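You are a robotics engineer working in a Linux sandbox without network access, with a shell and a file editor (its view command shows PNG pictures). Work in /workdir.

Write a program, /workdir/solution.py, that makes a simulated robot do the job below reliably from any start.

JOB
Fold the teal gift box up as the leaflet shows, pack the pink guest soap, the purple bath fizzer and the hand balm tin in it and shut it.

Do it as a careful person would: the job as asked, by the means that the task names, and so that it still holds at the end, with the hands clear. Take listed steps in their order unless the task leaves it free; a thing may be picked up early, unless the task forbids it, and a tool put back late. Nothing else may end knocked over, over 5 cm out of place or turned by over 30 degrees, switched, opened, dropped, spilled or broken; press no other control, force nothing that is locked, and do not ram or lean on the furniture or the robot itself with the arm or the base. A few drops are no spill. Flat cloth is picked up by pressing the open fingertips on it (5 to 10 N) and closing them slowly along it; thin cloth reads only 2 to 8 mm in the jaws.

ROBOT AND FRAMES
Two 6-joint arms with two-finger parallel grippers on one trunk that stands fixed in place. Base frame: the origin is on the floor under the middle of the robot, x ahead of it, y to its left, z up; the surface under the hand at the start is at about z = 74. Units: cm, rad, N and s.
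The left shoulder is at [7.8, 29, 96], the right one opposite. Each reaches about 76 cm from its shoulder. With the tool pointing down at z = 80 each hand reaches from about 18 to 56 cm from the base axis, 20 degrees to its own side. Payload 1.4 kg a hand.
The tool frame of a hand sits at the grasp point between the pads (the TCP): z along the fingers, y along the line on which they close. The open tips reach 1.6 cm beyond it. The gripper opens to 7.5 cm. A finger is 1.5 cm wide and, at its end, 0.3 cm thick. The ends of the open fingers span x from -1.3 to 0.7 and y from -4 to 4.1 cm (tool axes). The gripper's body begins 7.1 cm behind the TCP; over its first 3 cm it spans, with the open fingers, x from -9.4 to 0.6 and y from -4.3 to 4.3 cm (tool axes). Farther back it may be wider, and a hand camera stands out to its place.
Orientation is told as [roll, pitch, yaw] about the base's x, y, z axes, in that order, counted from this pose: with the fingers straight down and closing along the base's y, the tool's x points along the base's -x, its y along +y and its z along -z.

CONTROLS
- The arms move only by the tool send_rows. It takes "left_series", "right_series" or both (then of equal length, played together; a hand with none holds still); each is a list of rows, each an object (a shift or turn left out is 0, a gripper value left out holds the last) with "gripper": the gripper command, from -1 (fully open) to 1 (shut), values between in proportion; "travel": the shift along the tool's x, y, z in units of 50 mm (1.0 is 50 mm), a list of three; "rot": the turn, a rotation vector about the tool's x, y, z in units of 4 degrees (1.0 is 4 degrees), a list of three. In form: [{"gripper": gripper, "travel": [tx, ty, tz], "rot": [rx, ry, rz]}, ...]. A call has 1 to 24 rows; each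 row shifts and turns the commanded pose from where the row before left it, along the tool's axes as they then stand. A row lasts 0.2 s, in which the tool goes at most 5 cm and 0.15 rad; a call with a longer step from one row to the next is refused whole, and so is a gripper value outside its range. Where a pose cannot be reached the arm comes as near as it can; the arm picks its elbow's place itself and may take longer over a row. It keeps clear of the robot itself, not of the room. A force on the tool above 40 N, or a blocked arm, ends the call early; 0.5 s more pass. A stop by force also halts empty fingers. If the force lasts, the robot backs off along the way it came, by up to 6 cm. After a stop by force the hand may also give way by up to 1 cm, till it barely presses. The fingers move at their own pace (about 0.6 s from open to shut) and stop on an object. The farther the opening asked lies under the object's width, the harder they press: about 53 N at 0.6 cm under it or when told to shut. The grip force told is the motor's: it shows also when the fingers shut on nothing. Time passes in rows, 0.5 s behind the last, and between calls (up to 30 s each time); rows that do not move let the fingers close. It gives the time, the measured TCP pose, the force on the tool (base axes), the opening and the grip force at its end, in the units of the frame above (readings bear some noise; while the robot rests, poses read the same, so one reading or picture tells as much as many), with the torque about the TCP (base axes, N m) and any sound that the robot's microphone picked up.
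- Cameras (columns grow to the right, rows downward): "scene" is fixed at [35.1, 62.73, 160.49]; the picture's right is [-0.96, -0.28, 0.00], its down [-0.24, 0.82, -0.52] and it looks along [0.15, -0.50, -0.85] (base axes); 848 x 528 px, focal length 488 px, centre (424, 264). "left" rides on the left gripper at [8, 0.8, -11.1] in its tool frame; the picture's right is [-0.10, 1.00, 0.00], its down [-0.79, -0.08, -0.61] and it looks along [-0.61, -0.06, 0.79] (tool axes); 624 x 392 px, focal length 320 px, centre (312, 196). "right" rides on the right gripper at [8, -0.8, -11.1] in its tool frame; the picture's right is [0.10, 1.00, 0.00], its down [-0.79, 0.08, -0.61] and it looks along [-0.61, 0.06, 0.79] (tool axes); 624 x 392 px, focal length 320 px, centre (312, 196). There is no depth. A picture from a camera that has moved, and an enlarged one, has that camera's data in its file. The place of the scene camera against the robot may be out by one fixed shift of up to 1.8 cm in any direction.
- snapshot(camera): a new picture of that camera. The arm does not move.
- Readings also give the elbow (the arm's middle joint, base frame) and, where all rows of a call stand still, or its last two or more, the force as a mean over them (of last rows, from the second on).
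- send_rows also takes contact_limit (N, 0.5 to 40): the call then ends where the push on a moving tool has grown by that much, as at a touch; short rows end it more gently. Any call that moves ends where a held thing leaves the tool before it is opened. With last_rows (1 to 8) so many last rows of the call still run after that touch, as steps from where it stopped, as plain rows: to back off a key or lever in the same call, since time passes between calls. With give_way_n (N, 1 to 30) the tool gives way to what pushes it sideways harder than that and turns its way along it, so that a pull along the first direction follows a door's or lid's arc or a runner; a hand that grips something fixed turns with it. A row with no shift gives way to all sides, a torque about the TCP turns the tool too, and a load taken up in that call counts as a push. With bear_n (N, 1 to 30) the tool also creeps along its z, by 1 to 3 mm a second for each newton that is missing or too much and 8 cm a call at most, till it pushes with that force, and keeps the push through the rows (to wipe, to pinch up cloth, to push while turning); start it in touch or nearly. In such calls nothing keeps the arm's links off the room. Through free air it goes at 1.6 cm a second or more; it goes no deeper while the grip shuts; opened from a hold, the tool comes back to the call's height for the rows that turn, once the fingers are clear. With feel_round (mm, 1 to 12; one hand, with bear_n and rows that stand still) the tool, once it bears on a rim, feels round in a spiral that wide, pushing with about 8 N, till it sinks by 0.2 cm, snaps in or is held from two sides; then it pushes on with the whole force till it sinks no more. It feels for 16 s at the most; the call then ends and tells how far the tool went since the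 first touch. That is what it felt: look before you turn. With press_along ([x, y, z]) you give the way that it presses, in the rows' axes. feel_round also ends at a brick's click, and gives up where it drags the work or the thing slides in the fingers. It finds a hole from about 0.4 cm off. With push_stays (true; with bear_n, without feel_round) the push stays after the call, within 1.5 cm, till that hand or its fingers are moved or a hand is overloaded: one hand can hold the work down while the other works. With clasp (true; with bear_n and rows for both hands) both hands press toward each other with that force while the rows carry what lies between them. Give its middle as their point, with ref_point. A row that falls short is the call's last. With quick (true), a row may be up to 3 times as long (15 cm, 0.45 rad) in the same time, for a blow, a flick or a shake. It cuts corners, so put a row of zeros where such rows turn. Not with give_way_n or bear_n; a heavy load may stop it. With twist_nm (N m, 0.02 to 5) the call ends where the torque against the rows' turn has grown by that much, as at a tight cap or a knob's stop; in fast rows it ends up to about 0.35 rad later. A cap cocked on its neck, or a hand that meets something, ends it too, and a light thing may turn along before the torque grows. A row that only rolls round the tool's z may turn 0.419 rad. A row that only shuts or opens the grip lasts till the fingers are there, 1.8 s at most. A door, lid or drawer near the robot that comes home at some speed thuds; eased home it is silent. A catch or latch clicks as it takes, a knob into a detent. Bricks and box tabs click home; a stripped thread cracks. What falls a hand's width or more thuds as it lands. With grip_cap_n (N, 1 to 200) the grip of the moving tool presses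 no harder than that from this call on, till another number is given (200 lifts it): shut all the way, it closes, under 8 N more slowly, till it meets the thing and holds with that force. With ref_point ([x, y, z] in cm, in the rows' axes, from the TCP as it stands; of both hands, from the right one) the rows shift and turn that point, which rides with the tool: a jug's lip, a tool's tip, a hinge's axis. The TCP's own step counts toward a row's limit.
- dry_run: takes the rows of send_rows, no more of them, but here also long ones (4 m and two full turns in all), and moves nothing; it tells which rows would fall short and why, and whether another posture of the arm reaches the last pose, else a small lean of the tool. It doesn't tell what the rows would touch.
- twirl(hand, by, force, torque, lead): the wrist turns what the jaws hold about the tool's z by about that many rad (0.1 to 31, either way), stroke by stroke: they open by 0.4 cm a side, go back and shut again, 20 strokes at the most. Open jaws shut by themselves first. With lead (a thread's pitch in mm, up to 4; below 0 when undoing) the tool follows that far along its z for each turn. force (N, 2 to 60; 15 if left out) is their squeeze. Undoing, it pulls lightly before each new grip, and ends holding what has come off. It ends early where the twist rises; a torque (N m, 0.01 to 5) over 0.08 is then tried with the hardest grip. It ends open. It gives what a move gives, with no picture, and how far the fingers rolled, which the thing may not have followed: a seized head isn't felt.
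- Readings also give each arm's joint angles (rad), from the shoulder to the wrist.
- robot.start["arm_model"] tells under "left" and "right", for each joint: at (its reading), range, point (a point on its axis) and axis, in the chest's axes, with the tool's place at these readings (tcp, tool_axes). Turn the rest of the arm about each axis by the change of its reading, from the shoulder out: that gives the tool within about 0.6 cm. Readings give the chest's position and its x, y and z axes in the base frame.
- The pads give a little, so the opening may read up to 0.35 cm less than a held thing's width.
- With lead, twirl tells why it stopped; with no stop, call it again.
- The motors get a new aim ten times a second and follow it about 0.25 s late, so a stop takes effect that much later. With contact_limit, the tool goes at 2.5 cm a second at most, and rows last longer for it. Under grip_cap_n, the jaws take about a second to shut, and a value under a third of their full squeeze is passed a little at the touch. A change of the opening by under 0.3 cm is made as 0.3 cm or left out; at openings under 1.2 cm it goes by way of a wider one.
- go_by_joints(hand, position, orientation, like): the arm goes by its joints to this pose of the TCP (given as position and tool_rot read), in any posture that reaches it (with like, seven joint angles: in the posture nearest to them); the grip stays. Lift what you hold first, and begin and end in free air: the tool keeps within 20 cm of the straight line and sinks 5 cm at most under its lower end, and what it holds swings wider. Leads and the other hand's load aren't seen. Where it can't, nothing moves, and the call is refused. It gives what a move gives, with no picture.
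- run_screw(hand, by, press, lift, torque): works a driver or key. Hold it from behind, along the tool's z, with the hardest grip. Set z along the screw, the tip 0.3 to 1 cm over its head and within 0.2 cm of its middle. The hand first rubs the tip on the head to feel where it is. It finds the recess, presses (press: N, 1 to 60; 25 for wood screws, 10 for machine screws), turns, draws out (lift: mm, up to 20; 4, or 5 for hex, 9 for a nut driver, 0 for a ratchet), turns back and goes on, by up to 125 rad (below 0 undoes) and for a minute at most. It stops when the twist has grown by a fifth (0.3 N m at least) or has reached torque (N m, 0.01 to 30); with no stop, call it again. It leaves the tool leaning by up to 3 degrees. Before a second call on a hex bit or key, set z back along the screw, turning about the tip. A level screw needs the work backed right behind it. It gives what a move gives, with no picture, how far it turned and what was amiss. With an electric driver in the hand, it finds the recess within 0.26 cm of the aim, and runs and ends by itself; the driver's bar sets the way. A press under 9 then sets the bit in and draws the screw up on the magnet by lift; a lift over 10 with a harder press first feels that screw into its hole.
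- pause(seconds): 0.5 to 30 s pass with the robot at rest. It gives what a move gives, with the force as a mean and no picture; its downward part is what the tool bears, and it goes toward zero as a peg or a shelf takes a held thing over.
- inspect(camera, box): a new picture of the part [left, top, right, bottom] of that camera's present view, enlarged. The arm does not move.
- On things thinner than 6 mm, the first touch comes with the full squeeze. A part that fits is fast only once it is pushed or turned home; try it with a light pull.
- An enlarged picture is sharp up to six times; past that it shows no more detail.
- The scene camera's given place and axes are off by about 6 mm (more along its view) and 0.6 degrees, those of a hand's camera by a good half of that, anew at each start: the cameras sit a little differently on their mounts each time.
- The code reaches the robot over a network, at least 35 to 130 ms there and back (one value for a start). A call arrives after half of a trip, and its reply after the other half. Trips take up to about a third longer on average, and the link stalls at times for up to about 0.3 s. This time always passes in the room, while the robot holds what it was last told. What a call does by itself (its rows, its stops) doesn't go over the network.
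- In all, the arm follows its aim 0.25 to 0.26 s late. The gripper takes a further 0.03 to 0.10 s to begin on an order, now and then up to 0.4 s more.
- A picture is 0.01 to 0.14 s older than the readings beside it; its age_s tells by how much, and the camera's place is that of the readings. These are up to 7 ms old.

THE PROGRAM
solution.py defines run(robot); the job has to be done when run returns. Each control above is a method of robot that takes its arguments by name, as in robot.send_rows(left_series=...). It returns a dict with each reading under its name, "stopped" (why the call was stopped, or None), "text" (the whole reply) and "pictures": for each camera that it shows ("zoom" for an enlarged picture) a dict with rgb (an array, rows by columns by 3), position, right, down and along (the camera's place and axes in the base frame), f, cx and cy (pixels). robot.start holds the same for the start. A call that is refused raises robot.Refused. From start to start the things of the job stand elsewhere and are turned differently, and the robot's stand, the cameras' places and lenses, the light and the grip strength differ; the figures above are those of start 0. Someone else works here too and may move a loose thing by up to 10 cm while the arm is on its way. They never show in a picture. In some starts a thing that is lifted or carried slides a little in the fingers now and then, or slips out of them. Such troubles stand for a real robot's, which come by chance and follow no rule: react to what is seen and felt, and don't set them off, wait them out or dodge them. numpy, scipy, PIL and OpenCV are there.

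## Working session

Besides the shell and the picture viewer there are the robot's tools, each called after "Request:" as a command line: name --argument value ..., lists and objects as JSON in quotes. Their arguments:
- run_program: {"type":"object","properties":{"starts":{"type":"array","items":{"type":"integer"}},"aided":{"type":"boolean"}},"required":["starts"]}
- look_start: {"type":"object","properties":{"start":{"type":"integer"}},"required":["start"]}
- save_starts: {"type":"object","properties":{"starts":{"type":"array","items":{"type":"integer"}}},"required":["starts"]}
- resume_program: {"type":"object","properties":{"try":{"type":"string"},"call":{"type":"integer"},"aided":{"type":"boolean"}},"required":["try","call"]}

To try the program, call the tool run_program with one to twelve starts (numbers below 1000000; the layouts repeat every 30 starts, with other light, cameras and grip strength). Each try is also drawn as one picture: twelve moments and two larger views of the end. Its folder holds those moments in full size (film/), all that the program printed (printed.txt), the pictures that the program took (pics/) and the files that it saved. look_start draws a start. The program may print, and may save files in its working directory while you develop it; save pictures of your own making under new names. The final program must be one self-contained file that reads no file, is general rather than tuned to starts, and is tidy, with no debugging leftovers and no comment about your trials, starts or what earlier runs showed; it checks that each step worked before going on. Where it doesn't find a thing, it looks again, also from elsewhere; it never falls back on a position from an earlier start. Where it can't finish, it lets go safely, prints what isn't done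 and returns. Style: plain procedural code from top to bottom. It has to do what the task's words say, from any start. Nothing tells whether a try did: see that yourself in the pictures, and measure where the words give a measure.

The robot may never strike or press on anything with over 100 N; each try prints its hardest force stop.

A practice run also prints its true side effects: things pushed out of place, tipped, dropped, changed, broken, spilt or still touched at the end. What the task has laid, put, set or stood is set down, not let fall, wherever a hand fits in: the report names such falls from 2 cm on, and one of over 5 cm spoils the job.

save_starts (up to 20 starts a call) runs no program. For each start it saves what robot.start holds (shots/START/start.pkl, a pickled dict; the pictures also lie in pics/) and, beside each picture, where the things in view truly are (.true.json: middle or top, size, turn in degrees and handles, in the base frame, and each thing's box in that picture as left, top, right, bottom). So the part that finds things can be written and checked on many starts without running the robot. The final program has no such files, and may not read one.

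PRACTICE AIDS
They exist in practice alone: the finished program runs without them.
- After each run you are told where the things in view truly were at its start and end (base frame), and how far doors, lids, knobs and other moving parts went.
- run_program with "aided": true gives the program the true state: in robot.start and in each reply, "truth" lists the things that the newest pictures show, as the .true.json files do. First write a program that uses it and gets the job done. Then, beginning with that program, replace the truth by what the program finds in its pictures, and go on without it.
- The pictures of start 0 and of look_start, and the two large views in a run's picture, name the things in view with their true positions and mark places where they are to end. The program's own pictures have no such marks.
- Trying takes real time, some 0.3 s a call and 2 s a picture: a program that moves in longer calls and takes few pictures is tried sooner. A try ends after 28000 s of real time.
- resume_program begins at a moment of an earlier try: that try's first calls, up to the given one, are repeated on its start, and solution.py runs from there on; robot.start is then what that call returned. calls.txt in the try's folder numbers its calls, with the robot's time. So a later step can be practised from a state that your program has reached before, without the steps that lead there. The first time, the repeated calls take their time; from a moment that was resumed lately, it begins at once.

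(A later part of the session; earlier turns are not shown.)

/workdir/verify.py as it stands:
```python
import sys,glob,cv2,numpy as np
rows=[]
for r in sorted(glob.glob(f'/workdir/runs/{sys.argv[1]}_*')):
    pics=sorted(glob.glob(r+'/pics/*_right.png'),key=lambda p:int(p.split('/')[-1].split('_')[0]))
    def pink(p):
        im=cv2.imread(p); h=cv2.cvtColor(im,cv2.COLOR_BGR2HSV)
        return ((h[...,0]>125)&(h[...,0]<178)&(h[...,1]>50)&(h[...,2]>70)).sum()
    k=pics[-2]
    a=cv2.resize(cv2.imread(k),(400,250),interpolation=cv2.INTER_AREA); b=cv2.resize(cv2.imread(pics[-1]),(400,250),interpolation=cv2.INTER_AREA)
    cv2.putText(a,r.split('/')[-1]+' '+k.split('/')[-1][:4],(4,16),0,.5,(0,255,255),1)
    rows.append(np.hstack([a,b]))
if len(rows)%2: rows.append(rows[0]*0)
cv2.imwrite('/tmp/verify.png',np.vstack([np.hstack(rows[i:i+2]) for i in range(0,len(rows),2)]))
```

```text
truly, at the start (base frame, cm): teal gift box middle [46.6, 1.7, 74.1], turned 16.0 degrees; pink guest soap middle [33.2, -24.7, 75.2], turned 127.0 degrees; teal gift box inside top [46.6, 1.8, 74.3], turned 16.0 degrees; purple bath fizzer middle [53.7, -24.5, 75.1], turned 91.0 degrees; hand balm tin middle [66.7, -18.0, 75.0], turned -74.0 degrees; teal gift box left back ear middle [31.9, 8.7, 74.1], turned to 0.0 degrees (shut 90.0, open 0.0); teal gift box left side middle [34.7, -1.7, 74.1], turned to 0.0 degrees (shut 90.0, open 0.0); teal gift box left lid wing middle [30.0, 19.3, 74.1], turned to 0.0 degrees (shut 90.0, open 0.0); teal gift box left front ear middle [37.6, -12.0, 74.1], turned to -0.0 degrees (shut 90.0, open 0.0); teal gift box back wall middle [43.7, 12.1, 74.1], turned to -0.0 degrees (shut 90.0, open 0.0); teal gift box lid middle [40.9, 22.0, 74.1], turned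 to 0.0 degrees (shut 90.0, open 0.0); teal gift box wall top middle [50.3, -11.6, 74.1], turned to -0.0 degrees (shut 90.0, open 0.0); teal gift box front wall middle [49.5, -8.8, 74.1], turned to -0.0 degrees (shut 90.0, open 0.0); teal gift box inner wall middle [51.1, -14.5, 74.1], turned to -0.0 degrees (shut 90.0, open 0.0); teal gift box lid flap middle [38.3, 31.5, 74.1], turned to 0.0 degrees (shut 90.0, open 0.0); teal gift box right back ear middle [55.5, 15.3, 74.1], turned to 0.0 degrees (shut 90.0, open 0.0)
truly, at the end (base frame, cm): teal gift box left lid wing middle [31.3, -6.1, 77.1], turned to 98.3 degrees (shut 90.0, open 0.0); teal gift box left side middle [30.6, -6.6, 76.8], turned to 89.7 degrees (shut 90.0, open 0.0); teal gift box lid middle [40.2, -5.5, 79.2], turned to 94.3 degrees (shut 90.0, open 0.0); teal gift box left back ear middle [33.2, 1.3, 76.8], turned to 89.5 degrees (shut 90.0, open 0.0); teal gift box wall top middle [40.6, -14.1, 79.4], turned to 93.7 degrees (shut 90.0, open 0.0); teal gift box lid flap middle [40.6, -13.2, 76.7], turned to 85.5 degrees (shut 90.0, open 0.0); teal gift box inner wall middle [40.6, -13.7, 76.8], turned to 85.5 degrees (shut 90.0, open 0.0); teal gift box front wall middle [40.6, -14.4, 76.8], turned to 89.5 degrees (shut 90.0, open 0.0); teal gift box back wall middle [39.9, 2.0, 76.8], turned to 87.8 degrees (shut 90.0, open 0.0); teal gift box right side middle [49.9, -5.8, 76.8], turned to 90.2 degrees (shut 90.0, open 0.0)
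truly, parts that move: teal gift box left back ear turns from 90 (shut) to 0 (open) degrees: 0 at the start, -78.9 to 155.7 on the way, 89.5 at the end; teal gift box left side turns from 90 (shut) to 0 (open) degrees: 0 at the start, 0 to 161.7 on the way, 89.7 at the end; teal gift box left lid wing turns from 90 (shut) to 0 (open) degrees: 0 at the start, 0 to 171.4 on the way, 98.3 at the end; teal gift box left front ear turns from 90 (shut) to 0 (open) degrees: -0 at the start, -78.9 to 150.6 on the way, 89.6 at the end; teal gift box back wall turns from 90 (shut) to 0 (open) degrees: -0 at the start, -0.8 to 90.5 on the way, 87.8 at the end; teal gift box lid turns from 90 (shut) to 0 (open) degrees: 0 at the start, -1.2 to 94.6 on the way, 94.3 at the end; teal gift box wall top turns from 90 (shut) to 0 (open) degrees: -0 at the start, -0.1 to 97.4 on the way, 93.7 at the end; teal gift box front wall turns from 90 (shut) to 0 (open) degrees: -0 at the start, -1 to 90.5 on the way, 89.5 at the end
Trouble with the fizzer: it isn't in the fingers.
The box is folded, packed and shut.

start 433: the program ran to its end; ended at 944 s after 452 calls; force stops 0; side effects: none; picture: runs/117_start433/film.png
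truly, at the start (base frame, cm): teal gift box middle [42.8, 32.4, 74.1], turned 39.0 degrees; pink guest soap middle [40.3, -8.2, 75.2], turned -120.0 degrees; teal gift box inside top [42.7, 32.5, 74.3], turned 39.0 degrees; purple bath fizzer middle [63.1, -13.6, 75.1], turned 83.0 degrees; hand balm tin middle [28.6, 9.5, 75.0], turned 166.0 degrees; teal gift box left side middle [33.2, 24.6, 74.1], turned to 0.0 degrees (shut 90.0, open 0.0); teal gift box left front ear middle [40.0, 16.3, 74.1], turned to -0.0 degrees (shut 90.0, open 0.0); teal gift box left back ear middle [26.5, 32.9, 74.1], turned to 0.0 degrees (shut 90.0, open 0.0); teal gift box front wall middle [49.6, 23.9, 74.1], turned to -0.0 degrees (shut 90.0, open 0.0); teal gift box back wall middle [36.0, 40.8, 74.1], turned to -0.0 degrees (shut 90.0, open 0.0); teal gift box wall top middle [51.5, 21.6, 74.1], turned to -0.0 degrees (shut 90.0, open 0.0); teal gift box inner wall middle [53.3, 19.3, 74.1], turned to -0.0 degrees (shut 90.0, open 0.0); teal gift box left lid wing middle [20.5, 41.9, 74.1], turned to 0.0 degrees (shut 90.0, open 0.0); teal gift box lid middle [29.5, 48.8, 74.1], turned to 0.0 degrees (shut 90.0, open 0.0); teal gift box right side middle [52.3, 40.1, 74.1], turned to 0.0 degrees (shut 90.0, open 0.0); teal gift box right front ear middle [59.1, 31.8, 74.1], turned to -0.0 degrees (shut 90.0, open 0.0)
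truly, at the end (base frame, cm): teal gift box left lid wing middle [30.9, -5.9, 77.1], turned to 98.5 degrees (shut 90.0, open 0.0); teal gift box left side middle [30.2, -6.3, 76.8], turned to 89.7 degrees (shut 90.0, open 0.0); teal gift box lid middle [39.8, -5.3, 79.1], turned to 94.5 degrees (shut 90.0, open 0.0); teal gift box left back ear middle [32.8, 1.6, 76.8], turned to 89.5 degrees (shut 90.0, open 0.0); teal gift box wall top middle [40.1, -13.8, 79.4], turned to 93.4 degrees (shut 90.0, open 0.0); teal gift box inner wall middle [40.1, -13.4, 76.8], turned to 85.8 degrees (shut 90.0, open 0.0); teal gift box lid flap middle [40.1, -13.0, 76.6], turned to 85.2 degrees (shut 90.0, open 0.0); teal gift box front wall middle [40.1, -14.1, 76.8], turned to 89.5 degrees (shut 90.0, open 0.0); teal gift box back wall middle [39.5, 2.3, 76.8], turned to 87.8 degrees (shut 90.0, open 0.0); teal gift box right side middle [49.5, -5.6, 76.8], turned to 89.7 degrees (shut 90.0, open 0.0)
truly, parts that move: teal gift box left side turns from 90 (shut) to 0 (open) degrees: 0 at the start, 0 to 161.6 on the way, 89.7 at the end; teal gift box left front ear turns from 90 (shut) to 0 (open) degrees: -0 at the start, -78.9 to 153.1 on the way, 89.6 at the end; teal gift box left back ear turns from 90 (shut) to 0 (open) degrees: 0 at the start, -78.9 to 158.9 on the way, 89.5 at the end; teal gift box front wall turns from 90 (shut) to 0 (open) degrees: -0 at the start, -0.6 to 90.5 on the way, 89.5 at the end; teal gift box back wall turns from 90 (shut) to 0 (open) degrees: -0 at the start, -3.9 to 90.5 on the way, 87.8 at the end; teal gift box wall top turns from 90 (shut) to 0 (open) degrees: -0 at the start, -0.1 to 97.5 on the way, 93.4 at the end; teal gift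 box inner wall turns from 90 (shut) to 0 (open) degrees: -0 at the start, -0 to 109.2 on the way, 85.8 at the end; teal gift box left lid wing turns from 90 (shut) to 0 (open) degrees: 0 at the start, 0 to 172 on the way, 98.5 at the end
Trouble with starting a crease of the lid: stopped in row 12 (right hand): the held thing left the tool; the commanded pose is now the measured one.
The box is folded, packed and shut.

start 434: the program ran to its end; ended at 1001 s after 474 calls; force stops 0; side effects: none; picture: runs/117_start434/film.png
truly, at the start (base frame, cm): teal gift box middle [50.8, 25.0, 74.1], turned -18.0 degrees; pink guest soap middle [44.7, -12.1, 75.2], turned 20.0 degrees; teal gift box inside top [50.9, 25.2, 74.3], turned -18.0 degrees; purple bath fizzer middle [58.6, -16.3, 75.1], turned -147.0 degrees; hand balm tin middle [40.3, -24.5, 75.0], turned -174.0 degrees; teal gift box left front ear middle [35.8, 18.5, 74.1], turned to -0.0 degrees (shut 90.0, open 0.0); teal gift box inner wall middle [45.8, 9.0, 74.1], turned to -0.0 degrees (shut 90.0, open 0.0); teal gift box wall top middle [46.7, 11.8, 74.1], turned to -0.0 degrees (shut 90.0, open 0.0); teal gift box left side middle [39.1, 28.7, 74.1], turned to 0.0 degrees (shut 90.0, open 0.0); teal gift box front wall middle [47.6, 14.7, 74.1], turned to -0.0 degrees (shut 90.0, open 0.0); teal gift box left back ear middle [42.3, 39.0, 74.1], turned to 0.0 degrees (shut 90.0, open 0.0); teal gift box right front ear middle [59.3, 11.1, 74.1], turned to -0.0 degrees (shut 90.0, open 0.0); teal gift box back wall middle [54.1, 35.3, 74.1], turned to -0.0 degrees (shut 90.0, open 0.0); teal gift box right side middle [62.6, 21.3, 74.1], turned to 0.0 degrees (shut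 90.0, open 0.0)
truly, at the end (base frame, cm): teal gift box left lid wing middle [32.2, -6.4, 77.2], turned to 98.7 degrees (shut 90.0, open 0.0); teal gift box left side middle [31.5, -6.8, 76.8], turned to 89.7 degrees (shut 90.0, open 0.0); teal gift box lid middle [41.1, -5.6, 79.2], turned to 94.0 degrees (shut 90.0, open 0.0); teal gift box left back ear middle [34.0, 1.2, 76.8], turned to 89.5 degrees (shut 90.0, open 0.0); teal gift box wall top middle [41.5, -14.2, 79.5], turned to 87.3 degrees (shut 90.0, open 0.0); teal gift box lid flap middle [41.5, -13.3, 76.8], turned to 85.8 degrees (shut 90.0, open 0.0); teal gift box inner wall middle [41.5, -13.8, 76.9], turned to 91.9 degrees (shut 90.0, open 0.0); teal gift box front wall middle [41.6, -14.5, 76.8], turned to 89.5 degrees (shut 90.0, open 0.0); teal gift box back wall middle [40.7, 1.9, 76.8], turned to 87.8 degrees (shut 90.0, open 0.0); teal gift box right side middle [50.8, -5.8, 76.8], turned to 89.7 degrees (shut 90.0, open 0.0)
truly, parts that move: teal gift box left front ear turns from 90 (shut) to 0 (open) degrees: -0 at the start, -78.9 to 148 on the way, 89.6 at the end; teal gift box inner wall turns from 90 (shut) to 0 (open) degrees: -0 at the start, -0 to 108.6 on the way, 91.9 at the end; teal gift box wall top turns from 90 (shut) to 0 (open) degrees: -0 at the start, -0.1 to 97.4 on the way, 87.3 at the end; teal gift box left side turns from 90 (shut) to 0 (open) degrees: 0 at the start, 0 to 161.6 on the way, 89.7 at the end; teal gift box front wall turns from 90 (shut) to 0 (open) degrees: -0 at the start, -2.6 to 90.5 on the way, 89.5 at the end; teal gift box left back ear turns from 90 (shut) to 0 (open) degrees: 0 at the start, -78.9 to 160 on the way, 89.5 at the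 end; teal gift box right front ear turns from 90 (shut) to 0 (open) degrees: -0 at the start, -78.9 to 120.3 on the way, 89.6 at the end; teal gift box back wall turns from 90 (shut) to 0 (open) degrees: -0 at the start, -0.9 to 90.5 on the way, 87.8 at the end
Trouble with starting a crease of the lid: stopped in row 10 (right hand): the held thing left the tool; the commanded pose is now the measured one.
Trouble with the tin: stopped in row 6 (right hand): the held thing left the tool; the commanded pose is now the measured one.
The box is folded, packed and shut.

start 435: the program ran to its end; ended at 1058 s after 500 calls; force stops 0; side effects: none; picture: runs/117_start435/film.png
truly, at the start (base frame, cm): teal gift box middle [49.4, 32.4, 74.1], turned 151.0 degrees; pink guest soap middle [51.5, -7.4, 75.2], turned -18.0 degrees; teal gift box inside top [49.3, 32.3, 74.3], turned 151.0 degrees; purple bath fizzer middle [55.6, -17.2, 75.1], turned 145.0 degrees; hand balm tin middle [67.4, 4.8, 75.0], turned 108.0 degrees; teal gift box right back ear middle [33.4, 28.9, 74.1], turned to 0.0 degrees (shut 90.0, open 0.0); teal gift box right lid wing middle [29.2, 19.0, 74.1], turned to 0.0 degrees (shut 90.0, open 0.0); teal gift box back wall middle [44.2, 22.9, 74.1], turned to -0.0 degrees (shut 90.0, open 0.0); teal gift box right side middle [38.6, 38.3, 74.1], turned to 0.0 degrees (shut 90.0, open 0.0); teal gift box lid middle [39.2, 13.9, 74.1], turned to -0.0 degrees (shut 90.0, open 0.0); teal gift box lid flap middle [34.5, 5.3, 74.1], turned to 0.0 degrees (shut 90.0, open 0.0); teal gift box right front ear middle [43.8, 47.8, 74.1], turned to -0.0 degrees (shut 90.0, open 0.0); teal gift box left lid wing middle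 [48.9, 8.2, 74.1], turned to 0.0 degrees (shut 90.0, open 0.0); teal gift box left back ear middle [55.0, 17.1, 74.1], turned to 0.0 degrees (shut 90.0, open 0.0); teal gift box front wall middle [54.6, 41.9, 74.1], turned to -0.0 degrees (shut 90.0, open 0.0); teal gift box left side middle [60.2, 26.5, 74.1], turned to -0.0 degrees (shut 90.0, open 0.0)
truly, at the end (base frame, cm): teal gift box middle [41.5, -6.7, 74.1], turned 2.0 degrees; teal gift box left lid wing middle [32.6, -6.6, 77.3], turned to 98.6 degrees (shut 90.0, open 0.0); teal gift box left side middle [31.8, -7.0, 76.8], turned to 89.7 degrees (shut 90.0, open 0.0); teal gift box lid middle [41.4, -6.0, 79.3], turned to 93.3 degrees (shut 90.0, open 0.0); teal gift box left back ear middle [34.4, 0.9, 76.8], turned to 89.5 degrees (shut 90.0, open 0.0); teal gift box wall top middle [41.8, -14.5, 79.4], turned to 93.7 degrees (shut 90.0, open 0.0); teal gift box lid flap middle [41.7, -13.7, 77.0], turned to 86.5 degrees (shut 90.0, open 0.0); teal gift box inner wall middle [41.7, -14.1, 76.8], turned to 85.5 degrees (shut 90.0, open 0.0); teal gift box front wall middle [41.8, -14.8, 76.8], turned to 89.5 degrees (shut 90.0, open 0.0); teal gift box back wall middle [41.2, 1.6, 76.8], turned to 87.7 degrees (shut 90.0, open 0.0); teal gift box right side middle [51.1, -6.3, 76.8], turned to 89.7 degrees (shut 90.0, open 0.0)
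truly, parts that move: teal gift box right back ear turns from 90 (shut) to 0 (open) degrees: 0 at the start, -78.9 to 117.7 on the way, 89.5 at the end; teal gift box right lid wing turns from 90 (shut) to 0 (open) degrees: 0 at the start, 0 to 172 on the way, 98.9 at the end; teal gift box back wall turns from 90 (shut) to 0 (open) degrees: -0 at the start, -1.1 to 90.5 on the way, 87.7 at the end; teal gift box right side turns from 90 (shut) to 0 (open) degrees: 0 at the start, 0 to 161.5 on the way, 89.7 at the end; teal gift box lid turns from 90 (shut) to 0 (open) degrees: -0 at the start, -1.4 to 94.4 on the way, 93.3 at the end; teal gift box lid flap turns from 90 (shut) to 0 (open) degrees: 0 at the start, 0 to 131.5 on the way, 86.5 at the end; teal gift box right front ear turns from 90 (shut) to 0 (open) degrees: -0 at the start, -78.9 to 118.5 on the way, 89.6 at the end; teal gift box left lid wing turns from 90 (shut) to 0 (open) degrees: 0 at the start, 0 to 172 on the way, 98.6 at the end
Trouble with the soap: it isn't in the fingers.
The box is folded, packed and shut.

start 436: the program ran to its end; ended at 939 s after 444 calls; force stops 0; side effects: none; picture: runs/117_start436/film.png
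truly, at the start (base frame, cm): teal gift box middle [44.9, 20.9, 74.1], turned 16.0 degrees; pink guest soap middle [25.9, -15.4, 75.2], turned 178.0 degrees; teal gift box inside top [44.9, 21.1, 74.3], turned 16.0 degrees; purple bath fizzer middle [47.8, -22.4, 75.1], turned -103.0 degrees; hand balm tin middle [46.6, -5.8, 75.0], turned 58.0 degrees; teal gift box left side middle [33.1, 17.6, 74.1], turned to 0.0 degrees (shut 90.0, open 0.0); teal gift box left back ear middle [30.2, 27.9, 74.1], turned to 0.0 degrees (shut 90.0, open 0.0); teal gift box left front ear middle [36.0, 7.2, 74.1], turned to -0.0 degrees (shut 90.0, open 0.0); teal gift box back wall middle [42.0, 31.3, 74.1], turned to -0.0 degrees (shut 90.0, open 0.0); teal gift box front wall middle [47.8, 10.5, 74.1], turned to -0.0 degrees (shut 90.0, open 0.0); teal gift box wall top middle [48.7, 7.6, 74.1], turned to -0.0 degrees (shut 90.0, open 0.0); teal gift box inner wall middle [49.4, 4.8, 74.1], turned to -0.0 degrees (shut 90.0, open 0.0); teal gift box left lid wing middle [28.3, 38.5, 74.1], turned to 0.0 degrees (shut 90.0, open 0.0); teal gift box right side middle [56.8, 24.2, 74.1], turned to 0.0 degrees (shut 90.0, open 0.0); teal gift box lid middle [39.2, 41.2, 74.1], turned to 0.0 degrees (shut 90.0, open 0.0); teal gift box right back ear middle [53.9, 34.6, 74.1], turned to 0.0 degrees (shut 90.0, open 0.0)
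truly, at the end (base frame, cm): teal gift box left lid wing middle [31.8, -6.6, 77.2], turned to 98.5 degrees (shut 90.0, open 0.0); teal gift box left side middle [31.0, -7.0, 76.8], turned to 89.7 degrees (shut 90.0, open 0.0); teal gift box lid middle [40.7, -6.0, 79.2], turned to 94.0 degrees (shut 90.0, open 0.0); teal gift box left back ear middle [33.7, 0.9, 76.8], turned to 89.5 degrees (shut 90.0, open 0.0); teal gift box wall top middle [41.0, -14.5, 79.5], turned to 89.1 degrees (shut 90.0, open 0.0); teal gift box lid flap middle [40.9, -13.7, 76.8], turned to 85.8 degrees (shut 90.0, open 0.0); teal gift box inner wall middle [41.0, -14.1, 76.9], turned to 90.2 degrees (shut 90.0, open 0.0); teal gift box front wall middle [41.0, -14.9, 76.8], turned to 89.5 degrees (shut 90.0, open 0.0); teal gift box back wall middle [40.4, 1.6, 76.8], turned to 87.8 degrees (shut 90.0, open 0.0); teal gift box right side middle [50.3, -6.3, 76.8], turned to 90.1 degrees (shut 90.0, open 0.0)
truly, parts that move: teal gift box left side turns from 90 (shut) to 0 (open) degrees: 0 at the start, 0 to 161.6 on the way, 89.7 at the end; teal gift box left back ear turns from 90 (shut) to 0 (open) degrees: 0 at the start, -78.9 to 159.3 on the way, 89.5 at the end; teal gift box left front ear turns from 90 (shut) to 0 (open) degrees: -0 at the start, -78.9 to 157.1 on the way, 89.6 at the end; teal gift box back wall turns from 90 (shut) to 0 (open) degrees: -0 at the start, -1.3 to 90.5 on the way, 87.8 at the end; teal gift box front wall turns from 90 (shut) to 0 (open) degrees: -0 at the start, -0.9 to 90.5 on the way, 89.5 at the end; teal gift box wall top turns from 90 (shut) to 0 (open) degrees: -0 at the start, -0.1 to 97.5 on the way, 89.1 at the end; teal gift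 box inner wall turns from 90 (shut) to 0 (open) degrees: -0 at the start, -0 to 106.2 on the way, 90.2 at the end; teal gift box left lid wing turns from 90 (shut) to 0 (open) degrees: 0 at the start, 0 to 171.9 on the way, 98.5 at the end
Trouble with the fizzer: stopped in row 5 (right hand): the held thing left the tool; the commanded pose is now the measured one.
The box is folded, packed and shut.

start 437: the program ran to its end; ended at 890 s after 423 calls; force stops 0; side effects: none; picture: runs/117_start437/film.png
truly, at the start (base frame, cm): teal gift box middle [45.2, 3.5, 74.1], turned 33.0 degrees; pink guest soap middle [30.5, -16.9, 75.2], turned -63.0 degrees; teal gift box inside top [45.1, 3.6, 74.3], turned 33.0 degrees; purple bath fizzer middle [30.9, -26.8, 75.1], turned 47.0 degrees; hand balm tin middle [64.7, -18.5, 75.0], turned 150.0 degrees; teal gift box left back ear middle [29.0, 5.7, 74.1], turned to 0.0 degrees (shut 90.0, open 0.0); teal gift box left side middle [34.9, -3.3, 74.1], turned to 0.0 degrees (shut 90.0, open 0.0); teal gift box left lid wing middle [24.1, 15.3, 74.1], turned to 0.0 degrees (shut 90.0, open 0.0); teal gift box back wall middle [39.3, 12.5, 74.1], turned to -0.0 degrees (shut 90.0, open 0.0); teal gift box lid middle [33.7, 21.2, 74.1], turned to 0.0 degrees (shut 90.0, open 0.0); teal gift box left front ear middle [40.8, -12.3, 74.1], turned to -0.0 degrees (shut 90.0, open 0.0); teal gift box lid flap middle [28.3, 29.4, 74.1], turned to 0.0 degrees (shut 90.0, open 0.0); teal gift box front wall middle [51.1, -5.6, 74.1], turned to -0.0 degrees (shut 90.0, open 0.0); teal gift box right back ear middle [49.7, 19.2, 74.1], turned to 0.0 degrees (shut 90.0, open 0.0); teal gift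 box right lid wing middle [42.9, 27.6, 74.1], turned to 0.0 degrees (shut 90.0, open 0.0); teal gift box wall top middle [52.8, -8.1, 74.1], turned to -0.0 degrees (shut 90.0, open 0.0)
truly, at the end (base frame, cm): teal gift box left lid wing middle [31.6, -6.8, 77.1], turned to 98.5 degrees (shut 90.0, open 0.0); teal gift box left side middle [30.8, -7.3, 76.8], turned to 89.7 degrees (shut 90.0, open 0.0); teal gift box lid middle [40.5, -6.3, 79.2], turned to 94.4 degrees (shut 90.0, open 0.0); teal gift box left back ear middle [33.5, 0.6, 76.8], turned to 89.5 degrees (shut 90.0, open 0.0); teal gift box wall top middle [40.7, -14.9, 79.4], turned to 93.5 degrees (shut 90.0, open 0.0); teal gift box lid flap middle [40.7, -14.0, 76.7], turned to 85.4 degrees (shut 90.0, open 0.0); teal gift box inner wall middle [40.7, -14.5, 76.8], turned to 85.7 degrees (shut 90.0, open 0.0); teal gift box front wall middle [40.7, -15.2, 76.8], turned to 89.5 degrees (shut 90.0, open 0.0); teal gift box back wall middle [40.3, 1.2, 76.8], turned to 87.8 degrees (shut 90.0, open 0.0); teal gift box right side middle [50.1, -6.7, 76.8], turned to 90.0 degrees (shut 90.0, open 0.0)
truly, parts that move: teal gift box left back ear turns from 90 (shut) to 0 (open) degrees: 0 at the start, -78.9 to 159.8 on the way, 89.5 at the end; teal gift box left side turns from 90 (shut) to 0 (open) degrees: 0 at the start, 0 to 161.6 on the way, 89.7 at the end; teal gift box left lid wing turns from 90 (shut) to 0 (open) degrees: 0 at the start, 0 to 172 on the way, 98.5 at the end; teal gift box back wall turns from 90 (shut) to 0 (open) degrees: -0 at the start, -1.5 to 90.5 on the way, 87.8 at the end; teal gift box lid turns from 90 (shut) to 0 (open) degrees: 0 at the start, -1.1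 to 94.7 on the way, 94.4 at the end; teal gift box left front ear turns from 90 (shut) to 0 (open) degrees: -0 at the start, -78.9 to 147.2 on the way, 89.6 at the end; teal gift box lid flap turns from 90 (shut) to 0 (open) degrees: 0 at the start, 0 to 129.3 on the way, 85.4 at the end; teal gift box front wall turns from 90 (shut) to 0 (open) degrees: -0 at the start, -1.6 to 90.5 on the way, 89.5 at the end
The box is folded, packed and shut.

start 438: the program ran to its end; ended at 887 s after 429 calls; force stops 0; side effects: none; picture: runs/117_start438/film.png
truly, at the start (base frame, cm): teal gift box middle [41.6, 11.6, 74.1], turned 17.0 degrees; pink guest soap middle [29.4, -14.4, 75.2], turned -113.0 degrees; teal gift box inside top [41.5, 11.8, 74.3], turned 17.0 degrees; purple bath fizzer middle [48.6, -14.2, 75.1], turned 37.0 degrees; hand balm tin middle [52.4, -26.2, 75.0], turned 71.0 degrees; teal gift box left side middle [29.8, 8.0, 74.1], turned to 0.0 degrees (shut 90.0, open 0.0); teal gift box left back ear middle [26.7, 18.3, 74.1], turned to 0.0 degrees (shut 90.0, open 0.0); teal gift box back wall middle [38.4, 22.0, 74.1], turned to -0.0 degrees (shut 90.0, open 0.0); teal gift box left front ear middle [32.9, -2.3, 74.1], turned to -0.0 degrees (shut 90.0, open 0.0); teal gift box front wall middle [44.7, 1.2, 74.1], turned to -0.0 degrees (shut 90.0, open 0.0); teal gift box inner wall middle [46.4, -4.4, 74.1], turned to -0.0 degrees (shut 90.0, open 0.0); teal gift box wall top middle [45.6, -1.6, 74.1], turned to -0.0 degrees (shut 90.0, open 0.0); teal gift box left lid wing middle [24.5, 28.9, 74.1], turned to 0.0 degrees (shut 90.0, open 0.0); teal gift box lid middle [35.4, 31.8, 74.1], turned to 0.0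 degrees (shut 90.0, open 0.0); teal gift box right side middle [53.3, 15.2, 74.1], turned to 0.0 degrees (shut 90.0, open 0.0); teal gift box right back ear middle [50.2, 25.5, 74.1], turned to 0.0 degrees (shut 90.0, open 0.0)
truly, at the end (base frame, cm): teal gift box left lid wing middle [32.7, -6.5, 77.3], turned to 98.6 degrees (shut 90.0, open 0.0); teal gift box left side middle [31.9, -7.0, 76.8], turned to 89.7 degrees (shut 90.0, open 0.0); teal gift box lid middle [41.5, -5.9, 79.3], turned to 93.0 degrees (shut 90.0, open 0.0); teal gift box left back ear middle [34.6, 1.0, 76.8], turned to 89.5 degrees (shut 90.0, open 0.0); teal gift box wall top middle [41.8, -14.5, 79.4], turned to 93.7 degrees (shut 90.0, open 0.0); teal gift box lid flap middle [41.8, -13.6, 77.0], turned to 86.7 degrees (shut 90.0, open 0.0); teal gift box inner wall middle [41.8, -14.1, 76.8], turned to 85.5 degrees (shut 90.0, open 0.0); teal gift box front wall middle [41.9, -14.8, 76.8], turned to 89.5 degrees (shut 90.0, open 0.0); teal gift box back wall middle [41.3, 1.6, 76.8], turned to 87.7 degrees (shut 90.0, open 0.0); teal gift box right side middle [51.2, -6.3, 76.8], turned to 90.0 degrees (shut 90.0, open 0.0)
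truly, parts that move: teal gift box left side turns from 90 (shut) to 0 (open) degrees: 0 at the start, 0 to 161.6 on the way, 89.7 at the end; teal gift box left back ear turns from 90 (shut) to 0 (open) degrees: 0 at the start, -78.9 to 154.7 on the way, 89.5 at the end; teal gift box back wall turns from 90 (shut) to 0 (open) degrees: -0 at the start, -1.1 to 90.5 on the way, 87.7 at the end; teal gift box left front ear turns from 90 (shut) to 0 (open) degrees: -0 at the start, -78.9 to 156.7 on the way, 89.6 at the end; teal gift box front wall turns from 90 (shut) to 0 (open) degrees: -0 at the start, -1.1 to 90.5 on the way, 89.5 at the end; teal gift box inner wall turns from 90 (shut) to 0 (open) degrees: -0 at the start, -0 to 108.2 on the way, 85.5 at the end; teal gift box wall top turns from 90 (shut) to 0 (open) degrees: -0 at the start, -0 to 97.6 on the way, 93.7 at the end; teal gift box left lid wing turns from 90 (shut) to 0 (open) degrees: 0 at the start, 0 to 172 on the way, 98.6 at the end
Trouble with starting a crease of the lid: stopped in row 9 (right hand): the held thing left the tool; the commanded pose is now the measured one.
The box is folded, packed and shut.

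start 439: the program ran to its end; ended at 912 s after 439 calls; force stops 0; side effects: none; picture: runs/117_start439/film.png
truly, at the start (base frame, cm): teal gift box middle [44.6, 3.5, 74.1], turned 31.0 degrees; pink guest soap middle [63.0, -29.8, 75.2], turned 112.0 degrees; teal gift box inside top [44.6, 3.6, 74.3], turned 31.0 degrees; purple bath fizzer middle [37.5, -24.0, 75.1], turned -78.0 degrees; hand balm tin middle [50.2, -27.7, 75.0], turned 166.0 degrees; teal gift box left back ear middle [28.6, 6.4, 74.1], turned to 0.0 degrees (shut 90.0, open 0.0); teal gift box left side middle [34.1, -2.8, 74.1], turned to 0.0 degrees (shut 90.0, open 0.0); teal gift box left lid wing middle [24.0, 16.1, 74.1], turned to 0.0 degrees (shut 90.0, open 0.0); teal gift box left front ear middle [39.6, -12.1, 74.1], turned to -0.0 degrees (shut 90.0, open 0.0); teal gift box back wall middle [39.1, 12.8, 74.1], turned to -0.0 degrees (shut 90.0, open 0.0); teal gift box lid middle [33.8, 21.6, 74.1], turned to -0.0 degrees (shut 90.0, open 0.0); teal gift box inner wall middle [53.2, -10.9, 74.1], turned to -0.0 degrees (shut 90.0, open 0.0); teal gift box wall top middle [51.7, -8.4, 74.1], turned to -0.0 degrees (shut 90.0, open 0.0); teal gift box front wall middle [50.2, -5.8, 74.1], turned to -0.0 degrees (shut 90.0, open 0.0); teal gift box lid flap middle [28.8, 30.1, 74.1], turned to 0.0 degrees (shut 90.0, open 0.0); teal gift box right back ear middle [49.7, 19.0, 74.1], turned to 0.0 degrees (shut 90.0, open 0.0)
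truly, at the end (base frame, cm): teal gift box left lid wing middle [33.0, -6.9, 77.1], turned to 97.6 degrees (shut 90.0, open 0.0); teal gift box left side middle [32.3, -7.4, 76.8], turned to 89.7 degrees (shut 90.0, open 0.0); teal gift box left back ear middle [34.7, 0.6, 76.8], turned to 89.6 degrees (shut 90.0, open 0.0); teal gift box lid middle [41.9, -6.1, 79.1], turned to 94.7 degrees (shut 90.0, open 0.0); teal gift box wall top middle [42.4, -14.6, 79.5], turned to 86.4 degrees (shut 90.0, open 0.0); teal gift box inner wall middle [42.4, -14.2, 76.9], turned to 92.8 degrees (shut 90.0, open 0.0); teal gift box lid flap middle [42.3, -13.8, 76.6], turned to 85.1 degrees (shut 90.0, open 0.0); teal gift box front wall middle [42.4, -15.0, 76.8], turned to 89.5 degrees (shut 90.0, open 0.0); teal gift box back wall middle [41.4, 1.5, 76.8], turned to 87.8 degrees (shut 90.0, open 0.0); teal gift box right side middle [51.5, -6.2, 76.8], turned to 90.1 degrees (shut 90.0, open 0.0)
truly, parts that move: teal gift box left back ear turns from 90 (shut) to 0 (open) degrees: 0 at the start, -78.9 to 156.2 on the way, 89.6 at the end; teal gift box left side turns from 90 (shut) to 0 (open) degrees: 0 at the start, 0 to 161.6 on the way, 89.7 at the end; teal gift box left lid wing turns from 90 (shut) to 0 (open) degrees: 0 at the start, 0 to 171.2 on the way, 97.6 at the end; teal gift box left front ear turns from 90 (shut) to 0 (open) degrees: -0 at the start, -78.9 to 150.2 on the way, 89.6 at the end; teal gift box back wall turns from 90 (shut) to 0 (open) degrees: -0 at the start, -0.8 to 90.5 on the way, 87.8 at the end; teal gift box lid turns from 90 (shut) to 0 (open) degrees: -0 at the start, -0.9 to 94.7 on the way, 94.7 at the end; teal gift box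 inner wall turns from 90 (shut) to 0 (open) degrees: -0 at the start, -0 to 108.1 on the way, 92.8 at the end; teal gift box wall top turns from 90 (shut) to 0 (open) degrees: -0 at the start, -0 to 97.4 on the way, 86.4 at the end
The box is folded, packed and shut.
```

```bash
cd /workdir && python3 verify.py 117; ls -la /tmp/verify.png; cmp solution.py old/clean_117.py && echo same; wc solution.py
```

```text
-rw-r--r-- 1 agent agent 2816545 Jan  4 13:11 /tmp/verify.png
same
 1860 12097 90876 solution.py
```

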